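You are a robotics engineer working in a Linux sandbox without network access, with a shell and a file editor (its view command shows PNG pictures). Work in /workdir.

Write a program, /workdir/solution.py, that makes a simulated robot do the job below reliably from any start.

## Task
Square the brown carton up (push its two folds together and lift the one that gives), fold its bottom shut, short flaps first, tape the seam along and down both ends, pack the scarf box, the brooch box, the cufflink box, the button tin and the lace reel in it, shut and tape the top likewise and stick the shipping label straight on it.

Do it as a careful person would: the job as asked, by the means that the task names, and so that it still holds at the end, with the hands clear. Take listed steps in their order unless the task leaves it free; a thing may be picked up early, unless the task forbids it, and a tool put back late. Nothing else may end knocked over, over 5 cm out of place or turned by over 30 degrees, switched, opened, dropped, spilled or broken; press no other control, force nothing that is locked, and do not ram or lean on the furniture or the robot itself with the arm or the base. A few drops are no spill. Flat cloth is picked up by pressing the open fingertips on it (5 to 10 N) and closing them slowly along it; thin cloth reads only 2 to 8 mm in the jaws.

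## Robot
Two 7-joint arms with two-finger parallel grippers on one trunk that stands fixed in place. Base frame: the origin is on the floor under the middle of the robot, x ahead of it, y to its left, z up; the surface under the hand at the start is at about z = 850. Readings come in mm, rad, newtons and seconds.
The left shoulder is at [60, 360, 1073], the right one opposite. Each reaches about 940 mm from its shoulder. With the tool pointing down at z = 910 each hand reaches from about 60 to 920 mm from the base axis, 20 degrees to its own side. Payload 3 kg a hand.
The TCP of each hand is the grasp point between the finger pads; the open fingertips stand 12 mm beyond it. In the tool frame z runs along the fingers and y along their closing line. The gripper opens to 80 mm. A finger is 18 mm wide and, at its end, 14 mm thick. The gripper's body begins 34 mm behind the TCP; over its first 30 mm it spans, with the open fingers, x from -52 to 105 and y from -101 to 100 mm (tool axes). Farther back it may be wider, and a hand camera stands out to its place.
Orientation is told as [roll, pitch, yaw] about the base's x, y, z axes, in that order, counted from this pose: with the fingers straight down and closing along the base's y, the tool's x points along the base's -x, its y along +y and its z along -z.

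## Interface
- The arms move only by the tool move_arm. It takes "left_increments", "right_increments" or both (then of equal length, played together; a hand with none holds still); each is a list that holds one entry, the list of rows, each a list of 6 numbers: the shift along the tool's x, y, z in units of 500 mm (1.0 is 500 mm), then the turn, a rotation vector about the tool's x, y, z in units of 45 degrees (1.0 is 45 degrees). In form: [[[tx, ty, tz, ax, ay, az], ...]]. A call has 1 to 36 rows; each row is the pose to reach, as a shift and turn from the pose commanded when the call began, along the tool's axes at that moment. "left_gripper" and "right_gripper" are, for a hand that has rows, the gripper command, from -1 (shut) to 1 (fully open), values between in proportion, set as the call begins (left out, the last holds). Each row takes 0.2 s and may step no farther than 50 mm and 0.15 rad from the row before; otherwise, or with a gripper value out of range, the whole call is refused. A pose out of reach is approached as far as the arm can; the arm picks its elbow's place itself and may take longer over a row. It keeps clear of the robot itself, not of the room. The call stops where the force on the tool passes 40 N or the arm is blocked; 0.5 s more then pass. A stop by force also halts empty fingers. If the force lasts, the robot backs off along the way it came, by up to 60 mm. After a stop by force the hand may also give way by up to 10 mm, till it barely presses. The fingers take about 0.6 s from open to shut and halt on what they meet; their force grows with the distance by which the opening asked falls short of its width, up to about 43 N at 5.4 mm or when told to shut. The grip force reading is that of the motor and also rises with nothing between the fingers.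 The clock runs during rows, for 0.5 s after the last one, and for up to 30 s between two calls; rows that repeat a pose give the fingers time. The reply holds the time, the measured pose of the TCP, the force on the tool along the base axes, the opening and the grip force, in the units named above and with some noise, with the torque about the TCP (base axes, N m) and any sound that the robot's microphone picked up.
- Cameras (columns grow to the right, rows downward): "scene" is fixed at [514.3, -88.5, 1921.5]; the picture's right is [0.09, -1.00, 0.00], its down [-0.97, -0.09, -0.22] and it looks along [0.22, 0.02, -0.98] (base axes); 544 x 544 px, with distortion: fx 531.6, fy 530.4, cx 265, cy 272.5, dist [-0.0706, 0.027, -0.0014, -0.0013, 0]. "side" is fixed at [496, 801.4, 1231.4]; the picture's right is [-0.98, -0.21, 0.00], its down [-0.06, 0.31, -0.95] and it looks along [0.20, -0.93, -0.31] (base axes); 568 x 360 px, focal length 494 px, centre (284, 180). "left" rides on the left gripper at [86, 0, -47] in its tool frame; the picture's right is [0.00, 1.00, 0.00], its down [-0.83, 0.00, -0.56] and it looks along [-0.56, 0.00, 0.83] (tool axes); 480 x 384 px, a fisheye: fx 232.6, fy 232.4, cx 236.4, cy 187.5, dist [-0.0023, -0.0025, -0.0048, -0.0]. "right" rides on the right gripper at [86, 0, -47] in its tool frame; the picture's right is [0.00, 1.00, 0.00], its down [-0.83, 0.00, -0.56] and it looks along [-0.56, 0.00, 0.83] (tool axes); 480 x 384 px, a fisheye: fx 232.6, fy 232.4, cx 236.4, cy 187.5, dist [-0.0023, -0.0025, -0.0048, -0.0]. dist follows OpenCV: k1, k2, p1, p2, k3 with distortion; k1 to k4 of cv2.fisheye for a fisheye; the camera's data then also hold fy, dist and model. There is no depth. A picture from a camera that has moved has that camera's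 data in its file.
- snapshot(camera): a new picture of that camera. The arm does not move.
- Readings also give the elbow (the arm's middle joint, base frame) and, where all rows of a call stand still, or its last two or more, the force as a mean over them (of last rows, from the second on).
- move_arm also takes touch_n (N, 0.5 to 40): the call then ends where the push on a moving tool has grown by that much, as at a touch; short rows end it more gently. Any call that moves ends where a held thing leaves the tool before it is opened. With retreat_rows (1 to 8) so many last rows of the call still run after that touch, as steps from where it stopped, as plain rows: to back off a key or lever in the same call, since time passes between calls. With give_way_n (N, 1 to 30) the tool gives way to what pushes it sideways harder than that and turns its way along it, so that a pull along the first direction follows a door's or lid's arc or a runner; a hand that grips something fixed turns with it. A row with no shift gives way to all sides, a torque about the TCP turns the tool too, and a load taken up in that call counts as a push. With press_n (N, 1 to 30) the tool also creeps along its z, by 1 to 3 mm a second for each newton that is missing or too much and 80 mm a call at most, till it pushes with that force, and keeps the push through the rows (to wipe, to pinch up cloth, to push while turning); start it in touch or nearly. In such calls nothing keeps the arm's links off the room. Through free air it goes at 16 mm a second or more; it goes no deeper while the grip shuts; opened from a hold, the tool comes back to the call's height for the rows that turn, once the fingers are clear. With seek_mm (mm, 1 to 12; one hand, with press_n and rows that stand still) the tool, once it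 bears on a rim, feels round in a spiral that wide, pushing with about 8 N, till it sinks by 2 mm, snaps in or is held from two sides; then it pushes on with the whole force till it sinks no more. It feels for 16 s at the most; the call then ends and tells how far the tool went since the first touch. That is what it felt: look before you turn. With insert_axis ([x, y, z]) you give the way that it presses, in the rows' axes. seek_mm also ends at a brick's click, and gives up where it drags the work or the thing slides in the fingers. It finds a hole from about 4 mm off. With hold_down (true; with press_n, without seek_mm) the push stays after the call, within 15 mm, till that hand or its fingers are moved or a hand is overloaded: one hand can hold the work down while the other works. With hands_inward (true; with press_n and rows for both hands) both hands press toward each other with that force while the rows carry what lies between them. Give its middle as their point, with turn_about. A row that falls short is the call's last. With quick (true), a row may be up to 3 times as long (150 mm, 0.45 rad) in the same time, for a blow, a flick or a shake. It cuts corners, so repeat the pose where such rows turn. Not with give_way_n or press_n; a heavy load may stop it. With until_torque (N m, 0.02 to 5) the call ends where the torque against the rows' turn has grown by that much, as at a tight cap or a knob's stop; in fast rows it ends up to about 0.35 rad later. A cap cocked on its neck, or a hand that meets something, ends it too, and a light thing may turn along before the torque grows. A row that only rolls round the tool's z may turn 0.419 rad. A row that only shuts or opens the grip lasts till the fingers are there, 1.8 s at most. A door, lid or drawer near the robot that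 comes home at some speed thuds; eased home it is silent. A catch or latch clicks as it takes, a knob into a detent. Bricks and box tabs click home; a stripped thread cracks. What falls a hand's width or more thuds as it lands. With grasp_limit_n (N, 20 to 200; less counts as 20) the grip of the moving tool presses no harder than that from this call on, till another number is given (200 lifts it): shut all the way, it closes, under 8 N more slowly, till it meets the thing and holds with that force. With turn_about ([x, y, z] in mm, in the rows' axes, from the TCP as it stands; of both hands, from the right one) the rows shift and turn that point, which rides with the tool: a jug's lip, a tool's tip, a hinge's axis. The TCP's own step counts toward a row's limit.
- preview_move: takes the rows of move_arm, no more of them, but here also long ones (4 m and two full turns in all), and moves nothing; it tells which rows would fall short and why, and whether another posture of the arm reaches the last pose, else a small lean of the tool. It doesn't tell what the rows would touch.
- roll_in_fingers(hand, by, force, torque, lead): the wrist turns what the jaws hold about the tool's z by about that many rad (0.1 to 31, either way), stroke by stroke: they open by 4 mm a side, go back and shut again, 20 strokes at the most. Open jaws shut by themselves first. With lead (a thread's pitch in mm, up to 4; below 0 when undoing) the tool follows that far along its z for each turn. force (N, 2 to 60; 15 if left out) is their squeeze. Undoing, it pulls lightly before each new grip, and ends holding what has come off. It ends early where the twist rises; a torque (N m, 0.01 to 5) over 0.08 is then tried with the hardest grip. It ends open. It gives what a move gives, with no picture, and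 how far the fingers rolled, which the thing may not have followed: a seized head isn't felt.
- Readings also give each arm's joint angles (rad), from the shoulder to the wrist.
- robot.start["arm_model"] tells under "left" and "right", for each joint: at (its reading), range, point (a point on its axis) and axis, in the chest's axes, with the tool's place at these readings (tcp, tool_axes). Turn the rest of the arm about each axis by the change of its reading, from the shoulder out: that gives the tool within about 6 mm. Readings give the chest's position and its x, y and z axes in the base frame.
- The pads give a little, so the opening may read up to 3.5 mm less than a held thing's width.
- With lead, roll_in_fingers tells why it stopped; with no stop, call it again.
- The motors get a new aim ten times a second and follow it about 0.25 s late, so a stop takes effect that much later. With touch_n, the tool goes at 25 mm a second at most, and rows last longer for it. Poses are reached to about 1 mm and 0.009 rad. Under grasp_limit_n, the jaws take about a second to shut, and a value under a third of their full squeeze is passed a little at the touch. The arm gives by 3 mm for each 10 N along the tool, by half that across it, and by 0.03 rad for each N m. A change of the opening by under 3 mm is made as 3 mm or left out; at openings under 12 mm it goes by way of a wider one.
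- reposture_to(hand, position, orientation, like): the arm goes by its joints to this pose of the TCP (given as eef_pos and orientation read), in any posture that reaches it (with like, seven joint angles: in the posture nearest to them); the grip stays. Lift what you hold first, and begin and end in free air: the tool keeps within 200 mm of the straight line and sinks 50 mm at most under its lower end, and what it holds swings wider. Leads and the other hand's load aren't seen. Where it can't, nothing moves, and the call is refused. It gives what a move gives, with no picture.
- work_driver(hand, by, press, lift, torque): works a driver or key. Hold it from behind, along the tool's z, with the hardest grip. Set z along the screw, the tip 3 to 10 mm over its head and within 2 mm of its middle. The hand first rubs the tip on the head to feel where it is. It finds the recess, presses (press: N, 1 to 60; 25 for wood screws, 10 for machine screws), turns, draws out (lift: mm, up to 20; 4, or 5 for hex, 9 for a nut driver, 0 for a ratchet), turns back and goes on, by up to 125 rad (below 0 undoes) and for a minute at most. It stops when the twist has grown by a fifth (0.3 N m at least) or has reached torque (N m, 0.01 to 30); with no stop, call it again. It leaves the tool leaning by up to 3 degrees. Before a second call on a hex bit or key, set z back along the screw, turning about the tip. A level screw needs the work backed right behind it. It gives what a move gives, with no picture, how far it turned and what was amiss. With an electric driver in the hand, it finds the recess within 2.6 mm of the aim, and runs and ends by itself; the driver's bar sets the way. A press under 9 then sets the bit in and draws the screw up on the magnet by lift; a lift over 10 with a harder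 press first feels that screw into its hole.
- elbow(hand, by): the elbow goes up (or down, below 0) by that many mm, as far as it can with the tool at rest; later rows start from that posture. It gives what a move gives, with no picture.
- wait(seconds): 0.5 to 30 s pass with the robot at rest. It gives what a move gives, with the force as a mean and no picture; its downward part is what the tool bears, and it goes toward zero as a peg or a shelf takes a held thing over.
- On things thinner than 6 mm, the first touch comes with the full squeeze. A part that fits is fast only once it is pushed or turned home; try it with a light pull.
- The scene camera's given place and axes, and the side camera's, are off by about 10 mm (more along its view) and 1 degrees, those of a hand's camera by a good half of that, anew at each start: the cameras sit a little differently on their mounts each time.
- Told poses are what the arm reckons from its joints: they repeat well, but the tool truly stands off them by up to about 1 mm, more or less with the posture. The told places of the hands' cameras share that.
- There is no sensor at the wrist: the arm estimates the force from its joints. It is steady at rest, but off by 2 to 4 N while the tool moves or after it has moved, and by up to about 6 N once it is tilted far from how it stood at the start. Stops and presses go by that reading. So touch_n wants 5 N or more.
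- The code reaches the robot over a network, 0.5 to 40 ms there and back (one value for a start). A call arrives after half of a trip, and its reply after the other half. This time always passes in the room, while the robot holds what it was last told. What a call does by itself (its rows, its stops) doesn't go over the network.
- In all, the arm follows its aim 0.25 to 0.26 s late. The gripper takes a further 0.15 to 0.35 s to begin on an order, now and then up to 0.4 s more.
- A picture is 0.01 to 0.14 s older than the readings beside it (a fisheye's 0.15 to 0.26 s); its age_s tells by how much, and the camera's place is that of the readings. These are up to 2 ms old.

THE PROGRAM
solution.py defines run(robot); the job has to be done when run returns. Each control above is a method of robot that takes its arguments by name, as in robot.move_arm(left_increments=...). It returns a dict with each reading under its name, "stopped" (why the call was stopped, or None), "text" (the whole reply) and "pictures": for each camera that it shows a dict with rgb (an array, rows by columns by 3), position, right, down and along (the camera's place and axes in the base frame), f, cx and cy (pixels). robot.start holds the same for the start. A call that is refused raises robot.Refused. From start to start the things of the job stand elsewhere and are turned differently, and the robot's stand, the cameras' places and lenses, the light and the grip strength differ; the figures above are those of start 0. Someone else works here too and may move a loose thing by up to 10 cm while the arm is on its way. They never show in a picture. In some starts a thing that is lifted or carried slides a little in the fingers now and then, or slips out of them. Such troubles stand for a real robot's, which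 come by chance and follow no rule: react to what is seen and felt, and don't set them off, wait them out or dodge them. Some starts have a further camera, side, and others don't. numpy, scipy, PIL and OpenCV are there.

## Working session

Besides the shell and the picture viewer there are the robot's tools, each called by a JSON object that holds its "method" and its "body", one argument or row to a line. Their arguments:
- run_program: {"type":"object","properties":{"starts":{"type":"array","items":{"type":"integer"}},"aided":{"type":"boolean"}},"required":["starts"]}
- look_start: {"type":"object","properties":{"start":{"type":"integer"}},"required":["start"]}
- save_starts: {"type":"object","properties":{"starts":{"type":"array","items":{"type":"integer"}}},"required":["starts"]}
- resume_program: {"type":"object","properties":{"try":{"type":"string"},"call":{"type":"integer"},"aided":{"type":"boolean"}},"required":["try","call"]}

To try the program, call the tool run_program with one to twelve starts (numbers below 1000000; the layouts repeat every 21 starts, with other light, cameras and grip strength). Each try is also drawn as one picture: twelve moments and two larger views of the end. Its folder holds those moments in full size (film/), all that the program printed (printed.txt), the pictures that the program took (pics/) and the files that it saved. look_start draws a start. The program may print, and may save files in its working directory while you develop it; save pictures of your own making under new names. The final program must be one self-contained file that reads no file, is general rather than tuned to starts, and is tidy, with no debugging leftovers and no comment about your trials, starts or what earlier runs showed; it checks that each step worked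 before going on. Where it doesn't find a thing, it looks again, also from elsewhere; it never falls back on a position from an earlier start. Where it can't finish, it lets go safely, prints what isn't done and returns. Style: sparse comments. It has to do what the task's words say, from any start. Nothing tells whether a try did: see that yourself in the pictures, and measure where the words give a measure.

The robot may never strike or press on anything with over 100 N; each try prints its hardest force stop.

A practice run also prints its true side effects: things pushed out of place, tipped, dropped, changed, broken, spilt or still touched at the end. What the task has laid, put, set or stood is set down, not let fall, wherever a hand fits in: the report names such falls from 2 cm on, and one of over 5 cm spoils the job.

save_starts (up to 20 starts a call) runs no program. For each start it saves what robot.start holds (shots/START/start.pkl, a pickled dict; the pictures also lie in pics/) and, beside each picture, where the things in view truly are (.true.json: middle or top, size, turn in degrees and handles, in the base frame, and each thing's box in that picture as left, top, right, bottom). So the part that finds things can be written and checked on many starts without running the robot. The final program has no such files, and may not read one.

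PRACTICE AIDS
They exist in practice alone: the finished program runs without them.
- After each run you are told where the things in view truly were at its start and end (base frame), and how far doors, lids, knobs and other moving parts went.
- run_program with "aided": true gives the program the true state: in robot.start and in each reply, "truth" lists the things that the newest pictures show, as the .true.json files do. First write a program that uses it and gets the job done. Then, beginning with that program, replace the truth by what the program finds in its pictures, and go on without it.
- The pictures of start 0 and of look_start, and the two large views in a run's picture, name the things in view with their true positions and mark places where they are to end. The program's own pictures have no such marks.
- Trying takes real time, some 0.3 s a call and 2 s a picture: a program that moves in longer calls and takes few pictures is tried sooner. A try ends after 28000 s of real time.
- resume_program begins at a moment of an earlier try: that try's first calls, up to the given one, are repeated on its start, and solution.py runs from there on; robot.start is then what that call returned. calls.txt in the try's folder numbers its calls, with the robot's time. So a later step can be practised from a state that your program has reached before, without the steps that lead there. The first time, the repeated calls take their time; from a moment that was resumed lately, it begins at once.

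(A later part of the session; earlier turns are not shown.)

```bash
cd /workdir && ls && wc -l src/*
```

```text
__pycache__
build.sh
dev.py
dry.py
exp
fit.py
last.sh
lg.py
mk.py
mont.py
mounts.pkl
pics
runs
shots
solution.py
src
src_ctx9
start0
t1.py
t10.py
t11.py
t12.py
t13.py
t14.py
t15.py
t16.py
t17.py
t18.py
t19.py
t2.py
t20.py
t21.py
t22.py
t23.py
t24.py
t25.py
t3.py
t4.py
t5.py
t6.py
t7.py
t8.py
t9.py
up.py
v
walls.py
  208 src/a_base.py
   46 src/b_kin.py
   59 src/c_cam.py
   68 src/d_cal.py
  204 src/dbg.py
  146 src/e_fit.py
  139 src/f_find.py
  244 src/m_steps.py
  129 src/n_tape.py
  139 src/o_pack.py
   46 src/p_label.py
   91 src/r_job.py
    3 src/z_model.txt
 1522 total
```

```bash
cd /workdir && cat src/a_base.py src/o_pack.py src/r_job.py
```

```text
import functools
import itertools
import math
import re
import types

import cv2
import numpy as np
from scipy.optimize import least_squares
from scipy.spatial.transform import Rotation, Slerp

X, Y, Z = np.eye(3)
DOWN = np.diag([-1.0, 1.0, -1.0])
HANDS = ("left", "right")
CAMERA = np.array([86.0, 0.0, -47.0])
TABLE = 850.0
TIP = np.array([0.0, 0.0, 12.0])

# The carton, in mm. Its creases lie at the inner faces of the card.
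LONG, SHORT, CARD, FLAP = 220.0, 150.0, 3.5, 75.0
WALL, SUNK = 101.4, 4.1
RIM_UP, RIM_DOWN = CARD + WALL, FLAP + WALL
END = LONG / 2 + CARD


class Failed(Exception):
    pass


class Slipped(Failed):
    pass


def require(condition, otherwise):
    if not condition:
        raise Failed(otherwise)


def vec(*a):
    return np.array(a, float)


def unit(v):
    return np.asarray(v, float) / np.linalg.norm(v)


def sin(deg):
    return math.sin(math.radians(deg))


def cos(deg):
    return math.cos(math.radians(deg))


def rot(axis, deg):
    return Rotation.from_rotvec(unit(axis) * math.radians(deg)).as_matrix()


def rotvec(R):
    return Rotation.from_matrix(R).as_rotvec()


def wrap(deg, period=360.0):
    return (deg + period / 2) % period - period / 2


def pose(p=(0, 0, 0), R=np.eye(3)):
    T = np.eye(4)
    T[:3, :3], T[:3, 3] = R, p
    return T


def inv(T):
    return pose(-T[:3, :3].T @ T[:3, 3], T[:3, :3].T)


def apply(T, pts):
    return np.asarray(pts, float) @ T[:3, :3].T + T[:3, 3]


def shifted(T, d):
    return pose(T[:3, 3] + d, T[:3, :3])


def aim(z, x):
    """Tool axes with the fingers along z and the camera side towards x."""
    z = unit(z)
    x = unit(x - np.dot(x, z) * z)
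    return np.column_stack([x, np.cross(z, x), z])


def turned(T, point, axis, deg):
    R = rot(axis, deg)
    return pose(point - R @ point, R) @ T


def blend(A, B, t):
    R = A[:3, :3] @ Rotation.from_rotvec(t * rotvec(A[:3, :3].T @ B[:3, :3])).as_matrix()
    return pose(A[:3, 3] + t * (B[:3, 3] - A[:3, 3]), R)


def gap(A, B):
    return np.linalg.norm(A[:3, 3] - B[:3, 3]), np.linalg.norm(rotvec(A[:3, :3].T @ B[:3, :3]))


class Arms:
    """Moves both hands through poses given in the base frame."""

    def __init__(self, robot):
        self.robot = robot
        self.last = robot.start
        self.cmd = {h: self.at(h) for h in HANDS}
        self.chain = {h: Chain(robot.start, h) for h in HANDS}
        self.mount = {h: np.zeros(6) for h in HANDS}
        self.rips = 0

    def at(self, hand):
        R = Rotation.from_euler("xyz", self.last[hand + "_orientation"]).as_matrix()
        return pose(self.last[hand + "_eef_pos"], R @ DOWN)

    def force(self, hand):
        return np.array(self.last[hand + "_force"])

    def width(self, hand):
        return self.last[hand + "_grip_width"]

    def joints(self, hand):
        return np.array(self.last[hand + "_joint angles"])

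    def sync(self, *hands):
        for h in hands or HANDS:
            self.cmd[h] = self.at(h)

    def play(self, rows, grips=None, **options):
        args = dict(options)
        for h, poses in rows.items():
            back = inv(self.cmd[h])
            steps = [back @ T for T in poses]
            args[h + "_increments"] = [[[*map(float, S[:3, 3] / 500), *map(float, rotvec(S[:3, :3]) / (math.pi / 4))]
                                        for S in steps]]
            if grips and grips.get(h) is not None:
                args[h + "_gripper"] = float(np.clip(grips[h] / 40 - 1, -1, 1))
        self.last = self.robot.move_arm(**args)
        self.rips += len(re.findall(r"\brip\b", self.last["text"]))
        short = [h for h in rows if h + " hand out of reach" in self.last["text"]]
        for h, poses in rows.items():
            self.cmd[h] = self.at(h) if self.last["stopped"] or h in short else poses[-1]
        if short:
            raise Failed(next(line for line in self.last["text"].split("\n") if "out of reach" in line))
        if "left the tool" in (self.last["stopped"] or ""):
            raise Slipped("it slipped out of the fingers")
        if self.last["stopped"] and "touch_n" not in options:
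            raise Failed(self.last["stopped"])
        return self.last["stopped"]

    def move(self, left=None, right=None, step=40.0, turn=0.13, grips=None, hold=0, **options):
        """Goes through the given poses; returns why it stopped, or None."""
        ways = {h: [w] if isinstance(w, np.ndarray) else list(w)
                for h, w in zip(HANDS, (left, right)) if w is not None}
        count = max(map(len, ways.values()))
        ways = {h: [self.cmd[h]] + w + w[-1:] * (count - len(w)) for h, w in ways.items()}
        rows = {h: [] for h in ways}
        for i in range(count):
            gaps = [gap(w[i], w[i + 1]) for w in ways.values()]
            n = max(1, *(math.ceil(max(d / step, a / turn) - 1e-6) for d, a in gaps))
            for h, w in ways.items():
                rows[h] += [blend(w[i], w[i + 1], (k + 1) / n) for k in range(n)]
        rows = {h: r + r[-1:] * hold for h, r in rows.items()}
        total = len(next(iter(rows.values())))
        for i in range(0, total, 36):
            stop = self.play({h: r[i:i + 36] for h, r in rows.items()}, grips if i == 0 else None, **options)
            if stop:
                return stop
        return None

    def go(self, hand, way, grip=None, **options):
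        return self.move(**{hand: way}, grips={hand: grip}, **options)

    def grip(self, hand, width, **options):
        self.go(hand, self.cmd[hand], grip=width, hold=3, **options)
        return self.width(hand)

    def reposture(self, hand, T, like):
        angles = Rotation.from_matrix(T[:3, :3] @ DOWN).as_euler("xyz")
        self.last = self.robot.reposture_to(hand=hand, position=T[:3, 3].tolist(), orientation=angles.tolist(), like=[float(q) for q in like])
        self.sync(hand)

    def ready(self, hand, T, like=None):
        """Rises clear of the table and takes the pose, by default with the elbow out."""
        if self.cmd[hand][2, 3] < 1150:
            here = self.cmd[hand][:3, 3]
            back = min(0, 620 - here[0])
            self.go(hand, [shifted(self.cmd[hand], vec(back * k, 0, (1160 - here[2]) * h)) for k, h in ((0.3, 0.6), (1, 1))])
        self.reposture(hand, T, self.chain[hand].elbow_out(T) if like is None else like)

    def set_elbow(self, hand, z):
        self.last = self.robot.elbow(hand=hand, by=float(z - self.last[hand + "_elbow"][2]))

    def picture(self, hand):
        return self.robot.snapshot(camera=hand)["pictures"][hand]

    def blocks(self):
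        return [b for h in HANDS for b in hand_blocks(self.at(h), self.width(h))]

    def look(self, hand, way=None, **options):
        if way is not None:
            self.go(hand, way, hold=2, **options)
        return View(mounted(self.picture(hand), self.mount[hand]), self.blocks())


# The hand only fits into the carton's middle, so the things are stacked there:
# size, colour, place across the carton, height of what it rests on, lean of the hand, grip off the middle, gap at release.
THINGS = {
    "scarf box": ((110, 50, 28), (68, 134, 125), -14, 3.5, 29.5, 12, 12),
    "brooch box": ((50, 45, 26), (212, 113, 138), -43, 31.5, 31, -4, 4),
    "cufflink box": ((55, 40, 30), (57, 66, 104), 14, 31.5, 13, 12, 9),
    "button tin": ((52, 52, 30), (212, 166, 54), -43, 57.5, 26, 0, 3),
    "lace reel": ((52, 52, 30), (220, 207, 183), 14, 61.5, 5, 0, 3),
}


def wound(T):
    """How far the left wrist is turned from the middle of its range."""
    return wrap(heading(T) - 120)


def swing(start, goal, count=4):
    """Poses from start to goal whose camera does not pass the end of the wrist's range."""
    yaw = wound(goal) - wound(start)
    unwound = pose(goal[:3, 3], rot(Z, -yaw) @ goal[:3, :3])
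    way = [(blend(start, unwound, t), t) for t in np.linspace(0, 1, count + 1)[1:]]
    return [pose(T[:3, 3], rot(Z, yaw * t) @ T[:3, :3]) for T, t in way]


def holding(name):
    """The hand in the frame of a thing, which lies at the middle of its top, x along its length."""
    size, _, _, _, lean, off, _ = THINGS[name]
    return leaning(vec(off, 0, -16 - 3 * (size[0] == size[1])), -X, lean, -1)


def raised(grip, height):
    """Over a grip, and away from the carton."""
    return shifted(grip, vec(0, 0.4 * max(0, height - 35), height))


def reach_for(A, name, T, walls, others):
    """Of the ways to grip a thing, one that the arm reaches well and that keeps it off the rest. Returns the hand and the thing's width in it."""
    size, chain, options = THINGS[name][0], A.chain["left"], []
    for roll, turn in itertools.product((0, 6, 12, 20), range(0, 360, 20 if size[0] == size[1] else 90 if size[0] < 60 else 180)):
        grip, along, width = T @ pose(R=rot(Z, turn)) @ holding(name), T[:3, :3] @ rot(Z, turn) @ X, size[turn % 180 == 0]
        grip = turned(grip, grip[:3, 3], along, -roll * np.sign(along[1]))
        points = hand_points([raised(grip, h) for h in (0, 35, 70, 110)], width + 20)
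        cost = abs(wound(grip) - 100) + 2 * roll**2 + 80 * max(0, 10 - clearance(points, walls)) + 40 * max(0, 3 - clearance(points, others))
        options.append((cost, len(options), grip, width))
    best = math.inf, None, None
    for cost, _, grip, width in sorted(options):
        if cost < best[0]:
            q, miss = chain.solve(raised(grip, 40), (0, 0.6, 0, 1.6, 0, 1.2, math.radians(wound(grip) - 50)), 0.25, held=[0])
            _, points, axes = chain.forward(q)
            wrist = points[5] - 40 * Z + np.outer((-80, -40, 0, 40, 80), axes[5])
            cost += 1500 * max(0, 0.85 - q[3]) + 30 * max(0, 70 - clearance(wrist, walls))
            if miss < 1 and cost < best[0]:
                best = cost, grip, width
    require(best[1] is not None, f"the {name} is out of reach")
    return best[1:]


def over(A, T):
    """Takes the left hand to a high pose without winding its wrist up."""
    here = A.cmd["left"]
    up = shifted(here, max(0, TABLE + 225 - here[2, 3]) * Z)
    return [up, *swing(up, T)]


def search(A, room, name):
    """Looks for a thing from several sides. Returns its frame, or None if it lies in the carton."""
    B, size, colour = room.carton, *THINGS[name][:2]
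    for target, side in (((680, 130), -20), ((720, 330), 0), ((800, 150), 20), ((620, 480), 20)):
        view = A.look("left", over(A, viewing(vec(*target, TABLE), 360, side, 68)), grip=80)
        view.blocks += [(B @ F, half) for F, half in carton(RIM_UP, 90, 0, 0, -36, -50)[1]]
        found = [find_thing([view], name, target, 210, base) for base in (0, 7)]
        T, score = next((f for f in found[1:] if f[0] is not None and on_mat(room, f[0])), found[0])
        if score > SURE:
            return T
        if side < 0:
            view = A.look("left", over(A, viewing(apply(B, 50 * Z), 280, heading(B) - 10, 72)))
            if patches([view], colour, 45, size[1] / 2, B[:2, 3], 80)[0][1] > 0.15:
                return None
    raise Failed(f"the {name} isn't to be seen")


def on_mat(room, T):
    return cv2.pointPolygonTest(room.mat[:, :2].astype(np.float32), (float(T[0, 3]), float(T[1, 3])), False) > 0


def pick(A, room, name):
    """Takes a thing if it still lies near its place. Returns its width in the fingers, or None."""
    T = room.things[name]
    walls = [(room.carton @ F, half) for F, half in carton(RIM_UP, 90, 0, 0, -38, -50)[1]]
    others = [(F @ pose(-THINGS[n][0][2] / 2 * Z), vec(*THINGS[n][0]) / 2) for n, F in room.things.items() if n != name]
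    for _ in range(3):
        grip, width = reach_for(A, name, T, walls, others)
        view = A.look("left", [*over(A, raised(grip, 170)), raised(grip, 70)], grip=80)
        before, (T, score) = T, find_thing([view], name, T[:2, 3], 120, 7 * on_mat(room, T))
        if score < SURE:
            return None
        if gap(before, T)[0] < 20:
            break
    grip, width = reach_for(A, name, T, walls, others)
    if gap(A.cmd["left"], grip)[1] > 0.5:
        A.go("left", over(A, raised(grip, 170)))
    A.go("left", [raised(grip, 70), raised(grip, 35)], grip=width + 20)
    A.go("left", grip, step=12, hold=1)
    if abs(A.grip("left", 0, grasp_limit_n=20) - width + 1) < 4:
        return width
    A.grip("left", width + 25)
    A.go("left", raised(grip, 70))
    return None


def put_in(A, B, name, width):
    size, _, y, base, lean, _, drop = THINGS[name]
    place = B @ pose(vec(0, y, base + size[2] + drop), rot(Z, -90 if lean > 10 else -100)) @ holding(name)
    here, above = A.cmd["left"], shifted(place, (TABLE + 225 - place[2, 3]) * Z)
    A.go("left", [raised(here, 35), raised(here, 110)])
    A.go("left", over(A, shifted(above, vec(-20, 220, 0))) + [above])
    A.go("left", shifted(place, 40 * Z), step=20)
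    A.go("left", place, step=5, touch_n=12)
    A.grip("left", width + 14)
    A.go("left", [shifted(A.cmd["left"], 30 * Z), above], step=20)


def pack(A, room, name):
    for _ in range(4):
        width = pick(A, room, name)
        if width:
            try:
                put_in(A, room.carton, name, width)
                break
            except Slipped:
                A.go("left", A.cmd["left"], hold=8)
        room.things[name] = search(A, room, name)
        if room.things[name] is None:
            break
    else:
        raise Failed(f"the {name} can't be carried")
    del room.things[name]


def survey(A, room):
    """Looks over the table, learns how the hands' cameras sit, and picks the places to work at."""
    targets = vec(720, 170, TABLE), vec(730, -270, TABLE)
    angles = (380, 0, 66), (340, -50, 56), (270, -10, 50), (340, 45, 58), (300, 5, 68)
    for hand, target in zip(HANDS, targets):
        A.ready(hand, viewing(target, *angles[0]))
    pics, blocks = {h: [] for h in HANDS}, []
    for angle in angles:
        A.move(*[viewing(target, *angle) for target in targets], grips={"left": 80, "right": 80}, hold=2)
        blocks.append(A.blocks())
        for hand in HANDS:
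            pics[hand].append(A.picture(hand))
    views = {}
    for hand in HANDS:
        A.mount[hand], _ = calibrate(pics[hand], A.at(hand))
        views[hand] = [View(mounted(pic, A.mount[hand]), b) for pic, b in zip(pics[hand], blocks)]
    room.edge, _ = find_edge(views["left"] + views["right"])
    room.mat, _ = find_mat(views["left"])
    room.gun, _ = find_gun(views["right"])
    room.label, _ = find_label(views["right"])
    room.carton, _ = find_flat(views["right"], on_table(720, -50, -90), ((130, 190), 45))
    room.things = {name: find_thing(views["left"], name, room.mat.mean(0)[:2], 220)[0] for name in THINGS}
    lay_out(room)


def lay_out(room):
    left, right = room.mat[:, 1].min(), room.gun[1, 3] + 64
    room.flat = on_table(np.clip(700, room.edge + 135, room.edge + 155), min(max(-15, right + 345), left - 160), -90)
    room.work = on_table(np.clip(room.edge + 125, 670, 700), np.clip(left - 130, -90, -40), -11)


def open_carton(A, room):
    F = room.carton
    for _ in range(3):
        if gap(F, room.flat)[0] < 12 and gap(F, room.flat)[1] < 0.05:
            break
        slide_flat(A, F, room.flat, room.edge)
        F, score = find_flat([A.look("right", viewing(apply(room.flat, 95 * X), 330, 0, 66))], room.flat, (110, 30))
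    square_up(A, F)
    F, shear, score = find_tube([A.look("left")], F)
    standing = on_table(*room.work[:2, 3], 15)
    stand_up(A, F, shear, standing)
    set_square(A, standing, room.work, shear + 3)


def shut_bottom(A, room):
    room.carton = fold_flaps(A, room.work, RIM_DOWN)


def tape(A, room, rim):
    room.gun = take_gun(A, room.gun)
    tape_seam(A, room.carton, rim + CARD)
    put_gun(A, room.gun)
    A.ready("left", pose(vec(520, 250, 1170), DOWN))
    room.carton, _ = watch(A, room.carton, rim, (90, 90, 90, 90, 90), (4, 0, 0, 10, 10))


def tape_bottom(A, room):
    tape(A, room, RIM_DOWN)


def turn_up(A, room):
    upright = on_table(*room.work[:2, 3], 0)
    turn_over(A, room.carton, upright)
    room.carton = on_table(room.work[0, 3], np.clip(room.mat[:, 1].min() - 180, -95, -40), -23)
    splay_top(A, upright, room.carton)


def fill(A, room):
    for name in THINGS:
        pack(A, room, name)


def shut_top(A, room):
    retake_top(A, room.carton, room.work)
    room.carton = fold_flaps(A, room.work, RIM_UP)


def tape_top(A, room):
    tape(A, room, RIM_UP)


def label(A, room):
    take_label(A, room.label)
    stick_label(A, room.carton)
    watch(A, room.carton, RIM_UP, (90, 90, 90, 90, 90), (4, 0, 0, 10, 10))


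STEPS = [survey, open_carton, shut_bottom, tape_bottom, turn_up, fill, shut_top, tape_top, label]
```

```bash
cd /workdir && cat src/m_steps.py src/n_tape.py
```

```text
# With its shoulder turned so far the left elbow stands wide, and the wrist stays bent while it works on the flaps.
WIDE = -0.4


def leaning(point, out, tilt, camera=1, corner=TIP):
    """A hand leaning towards `out`, its camera on that side (1) or opposite (-1), `corner` at the point."""
    R = aim(-Z * cos(tilt) - out * sin(tilt), camera * (out * cos(tilt) - Z * sin(tilt)))
    return pose(point - R @ corner, R)


def slide_flat(A, now, goal, edge):
    """Drags the flat carton to its place, turning it near the table's edge where there is room."""
    hand, middle = pose(vec(100, 0, 22), aim(-Z, -Y)), pose(75 * X)
    free = vec(min(edge + 115, now[0, 3] + 20), (goal @ middle)[1, 3], TABLE)
    way = [pose(free, T[:3, :3]) @ inv(middle) for T in (now, goal)] if gap(now, goal)[1] > 0.15 else []
    A.go("right", [shifted(now @ hand, 50 * Z), shifted(now @ hand, 12 * Z)], grip=80)
    if not A.go("right", shifted(now @ hand, -14 * Z), step=4, touch_n=6):
        raise Failed("the fingers don't meet the flat carton")
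    hand[2, 3] += A.at("right")[2, 3] - (now @ hand)[2, 3] - 3
    A.go("right", [T @ hand for T in (now, *way, goal)], step=8, turn=0.03, hold=1)
    A.go("right", shifted(goal @ hand, 60 * Z))


def square_up(A, F):
    o, u = F[:3, 3], F[:3, 0]

    def left(s, h):
        return leaning(o + s * u + h * Z, -u, 7, 1, vec(-9, 0, 12))

    def right(s, h, tilt=20):
        return leaning(o + s * u + h * Z, u, tilt, -1, vec(9, 0, 12))

    A.move([left(-150, 180), left(-122, 70)], [right(250, 180), right(272, 70)], grips={"left": 0, "right": 0})
    A.move(left(-118, 3.3), right(268, 8.2), step=10, hold=1)
    A.move(left(-106, 3.3), right(248, 8.2), step=2, hold=2)
    A.go("right", [right(98 + 150 * cos(a) + a / 5, 3 + 150 * sin(a)) for a in (6, 12, 20)], step=3)
    angles = (30, 45, 60, 75, 90, 106)
    lefts = [left(-110 - max(0, 36 - 59 * cos(a) / sin(a)), 12 if a > 70 else 4) for a in angles]
    rights = [right(110 + 146 * cos(a), CARD + 146 * sin(a), min(40, a)) for a in angles]
    A.move(lefts, rights, step=6, turn=0.06, hold=4)
    A.move(lefts[:1:-1], rights[:1:-1], step=8)
    A.move([left(-115, 12), left(-135, 40), left(-160, 270)], [right(215, 140, 40), right(250, 170, 40), right(280, 280)], step=15, hold=2)


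def stand_up(A, F, shear, B):
    """Takes the lying tube by its upper bottom flap and stands it with that flap on the left."""
    u, v = F[:3, 0], F[:3, 1]
    hinge = apply(F, vec(SHORT * cos(shear), -WALL / 2, 1.5 * CARD + SHORT * sin(shear)))
    T = pose(hinge - 60 * v, aim(v, -u))
    A.go("left", shifted(A.cmd["left"], vec(-120, 0, 30)), grip=76)
    A.reposture("left", shifted(T, 220 * Z - 70 * v), like=[1.6, 0.7, -0.7, 1.9, -1.8, 0.9, 1.1])
    A.go("left", [shifted(T, -70 * v), T], step=25, hold=1)
    A.grip("left", 0)
    end = B @ pose(vec(0, (SHORT + CARD) / 2, RIM_DOWN + 60), DOWN)
    yaw = math.degrees(rotvec(end[:3, :3] @ (rot(-u, 90) @ T[:3, :3]).T)[2])
    way = [shifted(T, 60 * Z), shifted(T, 120 * Z)]
    for t in np.linspace(0, 1, 9)[1:]:
        R = rot(Z, yaw * t**1.5) @ rot(-u, 90 * min(1, 1.3 * t)) @ T[:3, :3]
        p = T[:3, 3] + t * (end - T)[:3, 3]
        way.append(pose(vec(p[0], p[1], B[2, 3] + np.interp(t, (0, 0.25, 0.7, 1), (270, 330, 310, 265))), R))
    A.go("left", way + [shifted(end, 15 * Z)], step=25, turn=0.11)
    A.go("left", end, step=6, hold=1)


def on_flap(B, rim, out, angle, radius, along=0.0):
    """Point and normal on the outside of the flap on the side `out` (carton axes), folded inwards by the angle."""
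    hinge = out * vec(LONG, SHORT, 0) / 2 + (rim - SUNK * abs(out[0])) * Z + along * np.cross(Z, out)
    normal = out * cos(angle) + Z * sin(angle)
    return apply(B, hinge + radius * (Z * cos(angle) - out * sin(angle)) + CARD * normal), B[:3, :3] @ normal


def pushing(B, rim, out, angle, radius, R, along=0.0):
    """Fingertips with axes R rolling on a flap without slip; the jaws are shut if they close across the crease."""
    across = B[:3, :3] @ out @ R
    k = int(abs(across[1]) > abs(across[0]))
    corner = -(9, 14)[k] * np.sign(on_flap(B, rim, out, angle, 0)[1] @ R[:, k])
    point = on_flap(B, rim, out, angle, radius - corner * np.sign(across[k]), along)[0]
    return pose(point - R @ (TIP + corner * np.eye(3)[k]), R)


def flap_grip(B, rim, side, x, angle, shear=90.0, radius=60.0, pitch=0.0):
    hinge = vec(x, SHORT / 2, rim) + (side < 0) * vec(-SHORT * cos(shear), -SHORT * sin(shear), 0)
    return B @ turned(pose(hinge + vec(0, side * CARD / 2, radius), rot(Y, -pitch) @ DOWN), hinge, X, side * angle)


def by_flaps(A, rim, xs, plan, **options):
    """Moves both hands on their long flaps through (carton frame, left angle, right angle)."""
    A.move(*zip(*[(flap_grip(T, rim, 1, xs[0], a), flap_grip(T, rim, -1, xs[1], b)) for T, a, b in plan]), step=20, turn=0.1, **options)


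def splay_top(A, B, goal):
    xs = 0, -70
    B, _ = take_flaps(A, B, RIM_UP, xs)
    up = shifted(goal, 100 * Z)
    by_flaps(A, RIM_UP, xs, [(B, -15, -15), (shifted(B, 20 * Z), -30, -30), (up, -50, -55), (up, -70, -80), (up, -85, -105)], hold=2)
    by_flaps(A, RIM_UP, xs, [(up, -65, -80), (up, -42, -50), (shifted(goal, 10 * Z), -42, -50), (goal, -42, -50)], hold=1)
    A.grip("left", 40)
    A.go("left", [flap_grip(goal, RIM_UP, 1, 0, -42, radius=105), shifted(flap_grip(goal, RIM_UP, 1, 0, -30, radius=130), 20 * Z)], step=20)


def release(A, hand, B, rim, x):
    side = 1 if hand == "left" else -1
    A.grip(hand, 40)
    A.go(hand, flap_grip(B, rim, side, x - 25, -36, radius=105), step=15)


def take_flaps(A, B, rim, xs, shear=90.0):
    """Looks at the open carton and takes both long flaps. Returns its frame and shear."""
    for hand, side, x in zip(HANDS, (1, -1), xs):
        T = flap_grip(B, rim, side, x, 0, shear)
        high = pose(vec(*(T[:2, 3] + side * 60 * B[:2, 1] - 80 * B[:2, 0]), TABLE + max(rim + 180, 320)), T[:3, :3])
        A.ready(hand, high, A.chain[hand].elbow_out(high, WIDE if hand == "left" else 0))
    A.move(A.cmd["left"], A.cmd["right"], grips={"left": 80, "right": 80}, hold=2)
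    B, shape = see_carton([A.look(h) for h in HANDS], B, rim, (shear, 0, 0, 0, 0), (20, 12, 12, 12, 12), (25, 10))
    grips = [flap_grip(B, rim, side, x, 0, shape[0]) for side, x in zip((1, -1), xs)]
    A.move(*[shifted(T, 45 * Z) for T in grips], grips={"left": 60, "right": 60})
    A.move(*grips, step=15, hold=1)
    A.move(*grips, grips={"left": 0, "right": 0}, hold=3)
    return B, shape[0]


def set_square(A, B, goal, shear):
    x = -70
    A.grip("left", 50)
    A.go("left", shifted(A.cmd["left"], 50 * Z))
    overshear(A, *take_flaps(A, B, RIM_DOWN, (0, x), shear), goal, x)


def overshear(A, B, shear, goal, x):
    plan = [(-15, shear)] + [(-30, a) for a in np.linspace(shear, 144, 9)]
    A.move(*zip(*[(flap_grip(B, RIM_DOWN, 1, 0, f), flap_grip(B, RIM_DOWN, -1, x, f, a)) for f, a in plan]), step=12, turn=0.08, hold=3)
    A.go("right", [flap_grip(B, RIM_DOWN, -1, x, -30, a) for a in (135, 125, 110, 100, 90)], step=12)
    frames = [shifted(B, 6 * Z), shifted(blend(B, goal, 0.5), 6 * Z), shifted(goal, 6 * Z), goal]
    by_flaps(A, RIM_DOWN, (0, x), [(T, -30, -30) for T in frames] + [(goal, a, a) for a in (-45, -58, -68)], hold=3)
    by_flaps(A, RIM_DOWN, (0, x), [(goal, a, a) for a in (-50, -33)])
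    release(A, "right", goal, RIM_DOWN, x)


def see_carton(views, B, rim, shape, play, spread=(12, 6)):
    B, shape, score = find_carton(views, B, rim, shape, play, spread)
    return B, shape


def watch(A, B, rim, shape, play):
    """Looks at the carton from its right side."""
    T = viewing(apply(B, (rim - 10) * Z), 300, heading(B) + 65, 50)
    here = A.cmd["right"]
    return see_carton([A.look("right", [shifted(here, max(0, T[2, 3] - 40 - here[2, 3]) * Z), T], grip=80)], B, rim, shape, play)


def sideways(B, pitch, lean=0.0):
    """Axes of the right hand with its jaws along the seam and its camera to the right."""
    return B[:3, :3] @ rot(X, -lean) @ aim(vec(sin(pitch), 0, -cos(pitch)), -Y)


# A push on a short flap skews the open tube and turns the flap towards the held wall. So it is pushed close to that wall, whose
# upright flap guides it in, and the finger drifts off the guide. Columns: angle, radius, y, pitch, lean, angle of the guide.
FAR = np.array([(-15, 53, 37, 22, -20, -5), (20, 54, 37, 16, -20, -4), (50, 54, 25, 6, -14, -2), (78, 54, 13, -2, -9, -1),
                (102, 54, 13, -2, -8, -1), (112, 53, 13, -1, -6, -22), (128, 50, 13, 3, -2, -36)])
NEAR = np.array([(-25, 64, 22, 42, -20, -3), (30, 64, 22, 42, -20, -2), (65, 60, 18, 42, -12, 2), (90, 57, 17, 42, -5, 2),
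                 (104, 56, 17, 40, -3, 0), (128, 50, 17, 24, 0, -24)])


def corner(B, rim, angle):
    return flap_grip(B, rim, 1, -102, angle, pitch=47)


def fold_short(A, B, rim, out, hold):
    table = FAR if out[0] > 0 else NEAR

    def both(angles):
        rows = [(a, *(np.interp(a, table[:, 0], column) for column in table.T[1:])) for a in angles]
        return ([hold(guide) for *_, guide in rows],
                [pushing(B, rim, out, a, radius, sideways(B, pitch, lean), out[0] * y) for a, radius, y, pitch, lean, _ in rows])

    (guide,), (first,) = both(table[:1, 0])
    start = shifted(first, (B[2, 3] + rim + 110 - first[2, 3]) * Z)
    A.go("right", [shifted(A.cmd["right"], (start - A.cmd["right"])[2, 3] * Z), shifted(start, -70 * B[:3, 1])], grip=0)
    A.move(guide, [start, first], step=20, turn=0.1)
    for a in ((0, 15), (30,), (45,), (60,), (75,), (85,), (95,), (102,), (112,), (128,)):
        A.move(*both(a), step=5, turn=0.08)
    A.move(hold(-26), both((112,))[1] + [shifted(both((100,))[1][0], 12 * Z), shifted(both((70,))[1][0], 30 * Z)], step=8)
    A.go("right", [shifted(A.cmd["right"], 45 * Z), pose(apply(B, vec(20, -130, rim + 120)), sideways(B, 20))])


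def regrip(A, way):
    A.grip("left", 40)
    A.go("left", way, step=20)
    A.grip("left", 0)


def fold_flaps(A, B, rim):
    ahead, side = B[:3, 0], B[:3, 1]

    def top(x, y, z):
        return apply(B, vec(x, y, rim + z))

    def press(x, z, pitch=0):
        return pose(top(x + middle, -60, z + 12), sideways(B, pitch, 5))

    def push(angle, lift=0):
        return shifted(pushing(B, rim, -Y, angle, 55, sideways(B, 0, -45), 40), lift * Z)

    def astride(angle, lift=0):
        point = on_flap(B, rim, Y, angle, 52, 85)[0] - 23 * side + lift * Z
        return leaning(point, -ahead, 38, corner=vec(9, 0, 12))

    A.go("right", [shifted(A.cmd["right"], 40 * Z), pose(top(20, -150, 130), sideways(B, 20))])
    for out, x, pitch in ((X, -88, 20), (-X, 50, 8)):
        hold = functools.partial(flap_grip, B, rim, 1, x, pitch=pitch)
        regrip(A, hold(-26))
        fold_short(A, B, rim, out, hold)
    A.set_elbow("left", 1160)
    regrip(A, [flap_grip(B, rim, 1, -96, -26, pitch=22), corner(B, rim, -26)])
    A.go("left", corner(B, rim, -2), turn=0.08)
    seen, _ = watch(A, B, rim, (88, 60, 60, -2, -33), (10, 35, 35, 6, 15))
    middle = (inv(B) @ seen)[0, 3]
    A.go("right", press(-18, 75, 15))
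    A.go("right", press(-20, 55, 15))
    A.go("right", [press(-12, 42, 15), press(-3, 27, 15)], step=5)
    A.go("right", [press(2, 15, 5), press(2, 8)], step=5)
    A.go("right", press(1, -5), step=5)
    A.go("left", [corner(B, rim, 20), corner(B, rim, 42)], turn=0.08)
    A.go("right", [press(0, 80), pose(top(30, -150, 100), sideways(B, 0, -15)), shifted(push(-50, 40), -35 * side)], step=25)
    A.go("right", [shifted(push(-50), -20 * side), push(-50)], step=10)
    A.go("right", [push(a) for a in (-30, 0, 25, 50, 75, 93)], step=6, hold=1)
    A.go("left", corner(B, rim, 18), turn=0.08)
    A.grip("left", 46)
    A.go("left", astride(14), step=10)
    A.go("left", [astride(a) for a in (30, 50, 75, 94)], step=6, hold=1)
    A.go("right", [push(93, 20), shifted(push(93, 110), -100 * side)], step=20)
    return watch(A, seen, rim, (90, 90, 90, 90, 90), (4, 0, 0, 10, 10))[0]


def retake_top(A, B, goal):
    T = flap_grip(B, RIM_UP, 1, 0, -37)
    high = shifted(flap_grip(B, RIM_UP, 1, 0, 0), vec(-40, 150, 160))
    A.ready("left", high, A.chain["left"].elbow_out(high, WIDE))
    A.go("left", [flap_grip(B, RIM_UP, 1, 0, -37, radius=130), T], step=25, grip=50)
    A.grip("left", 0, grasp_limit_n=200)
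    by_flaps(A, RIM_UP, (0, -70), [(B, -30, -30), (blend(B, goal, 0.5), -30, -20), (goal, -30, -8), (goal, -30, -32)])
    release(A, "right", goal, RIM_UP, -70)


# The tape gun's frame lies at its middle, x from the handle to the roller, z along the roll's axis.
# It is held with the handle's end resting under the hand's camera, so that its weight can't turn it in the jaws.
DRAG = pose(vec(-48, -16, 23), DOWN)
HANDLE = pose(vec(-48, -16, -1), rot(Y, -20.5) @ DOWN)
ROLLER = vec(139.5, -47, 0)
TAIL = 55


def gun_way(G):
    """From the gun's place out to where the hand has room for a deep grip."""
    return [G, shifted(G, vec(-46, 4, 0)), shifted(G, vec(-46, 66, 0))]


def drag_gun(A, way):
    A.go("right", way[0] @ DRAG, step=15, hold=1)
    A.grip("right", 0)
    A.go("right", [shifted(G @ DRAG, Z) for G in way[1:]], step=10, hold=1)
    A.grip("right", 45)


def take_gun(A, G):
    A.ready("right", viewing(apply(G, -20 * X), 380, heading(G), 60))
    G, score = find_gun([A.look("right", viewing(apply(G, -20 * X), 250, heading(G), 58), grip=80)], apply(G, 36 * X)[:2], 130)
    G2, score = find_gun([A.look("right", shifted(G @ DRAG, 47 * Z), grip=45)], apply(G, 36 * X)[:2], 130)
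    way = gun_way(G)
    drag_gun(A, way)
    A.go("right", [shifted(way[-1] @ HANDLE, 12 * Z), way[-1] @ HANDLE], step=5, turn=0.08, hold=1)
    A.grip("right", 0)
    A.go("right", shifted(way[-1] @ HANDLE, 30 * Z), step=8)
    return G


def put_gun(A, G):
    way = gun_way(G)[::-1]
    here, over = A.cmd["right"], shifted(way[0] @ HANDLE, 120 * Z)
    A.go("right", [shifted(blend(here, over, 0.5), vec(0, -40, 70)), over, shifted(way[0] @ HANDLE, 15 * Z)], step=30, turn=0.11)
    A.go("right", way[0] @ HANDLE, step=4, hold=1)
    A.grip("right", 45)
    A.go("right", shifted(way[0] @ HANDLE, 15 * Z), step=8)
    drag_gun(A, way)
    A.go("right", shifted(G @ DRAG, 100 * Z), step=20)


def rolling(B, x, z, slope):
    """The hand that holds the roller at x, z of the carton, the gun's handle raised by the slope."""
    R = np.column_stack([X * cos(slope) - Z * sin(slope), X * sin(slope) + Z * cos(slope), -Y])
    return B @ pose(vec(x, 0, z) - R @ ROLLER, R) @ HANDLE


def roll(A, B, top, way, **options):
    """Takes the roller through (x, height over the top, slope)."""
    A.go("right", [rolling(B, x, top + z, slope) for x, z, slope in way], **options)


def tape_end(A, B, top, out, slope, heights, push):
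    """Rolls along the far (1) or near (-1) end wall. The gun yields in the jaws under this push, so the hand keeps closing in."""
    first, last = heights
    for more in (0, 3, 6):
        before = A.rips
        roll(A, B, top, [(out * (END + 26), first, slope)], step=15)
        roll(A, B, top, [(out * (END + 6), first, slope)], step=4, hold=1)
        wall = apply(inv(B) @ A.at("right") @ inv(HANDLE), ROLLER)[0] - out * (push + more)
        roll(A, B, top, [(wall, first, slope), (wall - 4 * out, last, slope)], step=4)
        if A.rips - before >= 1 + (more == 0):
            return wall - 4 * out
        roll(A, B, top, [(out * (END + 26), last, slope)], step=10)
    raise Failed("no tape sticks to the carton's end")


def tape_seam(A, B, top):
    ahead, side = B[:3, 0], B[:3, 1]

    def aside(z):
        return leaning(apply(B, vec(-10, 64, top + z)), side, 38, corner=vec(9, 0, 12))

    here, over = A.cmd["right"], rolling(B, END + 40, top + 40, 80)
    A.go("right", [shifted(here, vec(-60, 0, 200)), shifted(blend(here, over, 0.5), vec(-40, -60, 150)), shifted(over, vec(-30, -80, 0)), over], step=25, turn=0.1)
    A.go("left", shifted(A.cmd["left"], -3.5 * Z), step=4)
    wall = tape_end(A, B, top, 1, 85, (-TAIL, -3), 8)
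    roll(A, B, top, [(wall + 1, 5, 80), (wall - 6, 8.5, 75)], step=3)
    roll(A, B, top, [(25, 8.3, 68)], step=7)
    here = A.cmd["left"]
    upright = leaning(apply(B, vec(-115, 130, top + 35)), unit(side / 2 - ahead), 22)
    A.go("left", [shifted(here, 20 * Z - 20 * ahead), shifted(here, 30 * Z - 30 * ahead + 60 * side), upright,
                  shifted(aside(30), 50 * side), aside(20)], step=20, grip=80)
    A.go("left", aside(-7), step=5)
    roll(A, B, top, [(-40, 8, 66), (-END - 2, 7.5, 64)], step=7)
    roll(A, B, top, [(-END - 14, 7, 54), (-END - 22, 0, 36)], step=12, turn=0.08)
    wall = tape_end(A, B, top, -1, 22, (-8, -TAIL), 4)
    roll(A, B, top, [(wall - 22, -TAIL, 24)], step=8)
    A.go("right", [shifted(rolling(B, -END - 50, top - 20, 45), -80 * side), shifted(rolling(B, -END - 50, top + 60, 60), -200 * side)], step=20)
    A.go("left", aside(60), step=15)


def pinch(P, clear):
    """Both hands with their fingertips at the long walls, on the y axis of the frame P."""
    return [P @ pose(out * (SHORT / 2 + CARD + clear) - 9 * X - R @ vec(9, 0, 12), R)
            for out in (Y, -Y) for R in [aim(-out * cos(15) + X * sin(15), -X)]]


def quarter_turn(A, first, last, corners):
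    """Rolls the pinched carton by 90 degrees, its corners (in the pinch frame) clear of the table."""
    A.move(*pinch(first, -5), step=4, hold=1)
    way = []
    for t in np.linspace(0, 1, 11):
        P = blend(first, last, t)
        way.append(shifted(P, (apply(first, corners)[:, 2].min() + 15 - apply(P, corners)[:, 2].min()) * Z))
    A.move(*zip(*[pinch(P, -5) for P in way]), step=15, turn=0.1)
    A.move(*pinch(last, -5), step=5, hold=1)
    A.move(*pinch(last, 15), step=7)


def turn_over(A, B, goal):
    tall = RIM_DOWN + CARD
    corners = np.array([(x, 0, z) for x in (-END, END) for z in (-tall / 2, tall / 2)])
    stands = [B @ pose(tall / 2 * Z), goal @ pose(END * Z, rot(Y, 90)), goal @ pose(tall / 2 * Z, rot(Y, 180))]
    holds = [pose(vec(-30, 0, 50)), pose(vec(-35, 0, 12), rot(Y, -90))]
    first = stands[0] @ holds[0]
    over = pinch(shifted(first, 90 * Z), 50)
    for hand, T in zip(HANDS, over):
        A.ready(hand, shifted(T, vec(-40, 0, 1170 - T[2, 3])))
    A.move(*zip(over, pinch(first, 15)), step=25, grips={"left": 20, "right": 20})
    for i, hold in enumerate(holds):
        if i:
            A.move(*zip(*[pinch(blend(stands[1] @ holds[0], stands[1] @ hold, t), 15) for t in (0.25, 0.5, 0.75, 1)]), turn=0.12)
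        quarter_turn(A, stands[i] @ hold, stands[i + 1] @ hold, apply(inv(hold), corners))
    A.move(*pinch(shifted(stands[2] @ holds[1], 170 * Z), 70), step=25)
```

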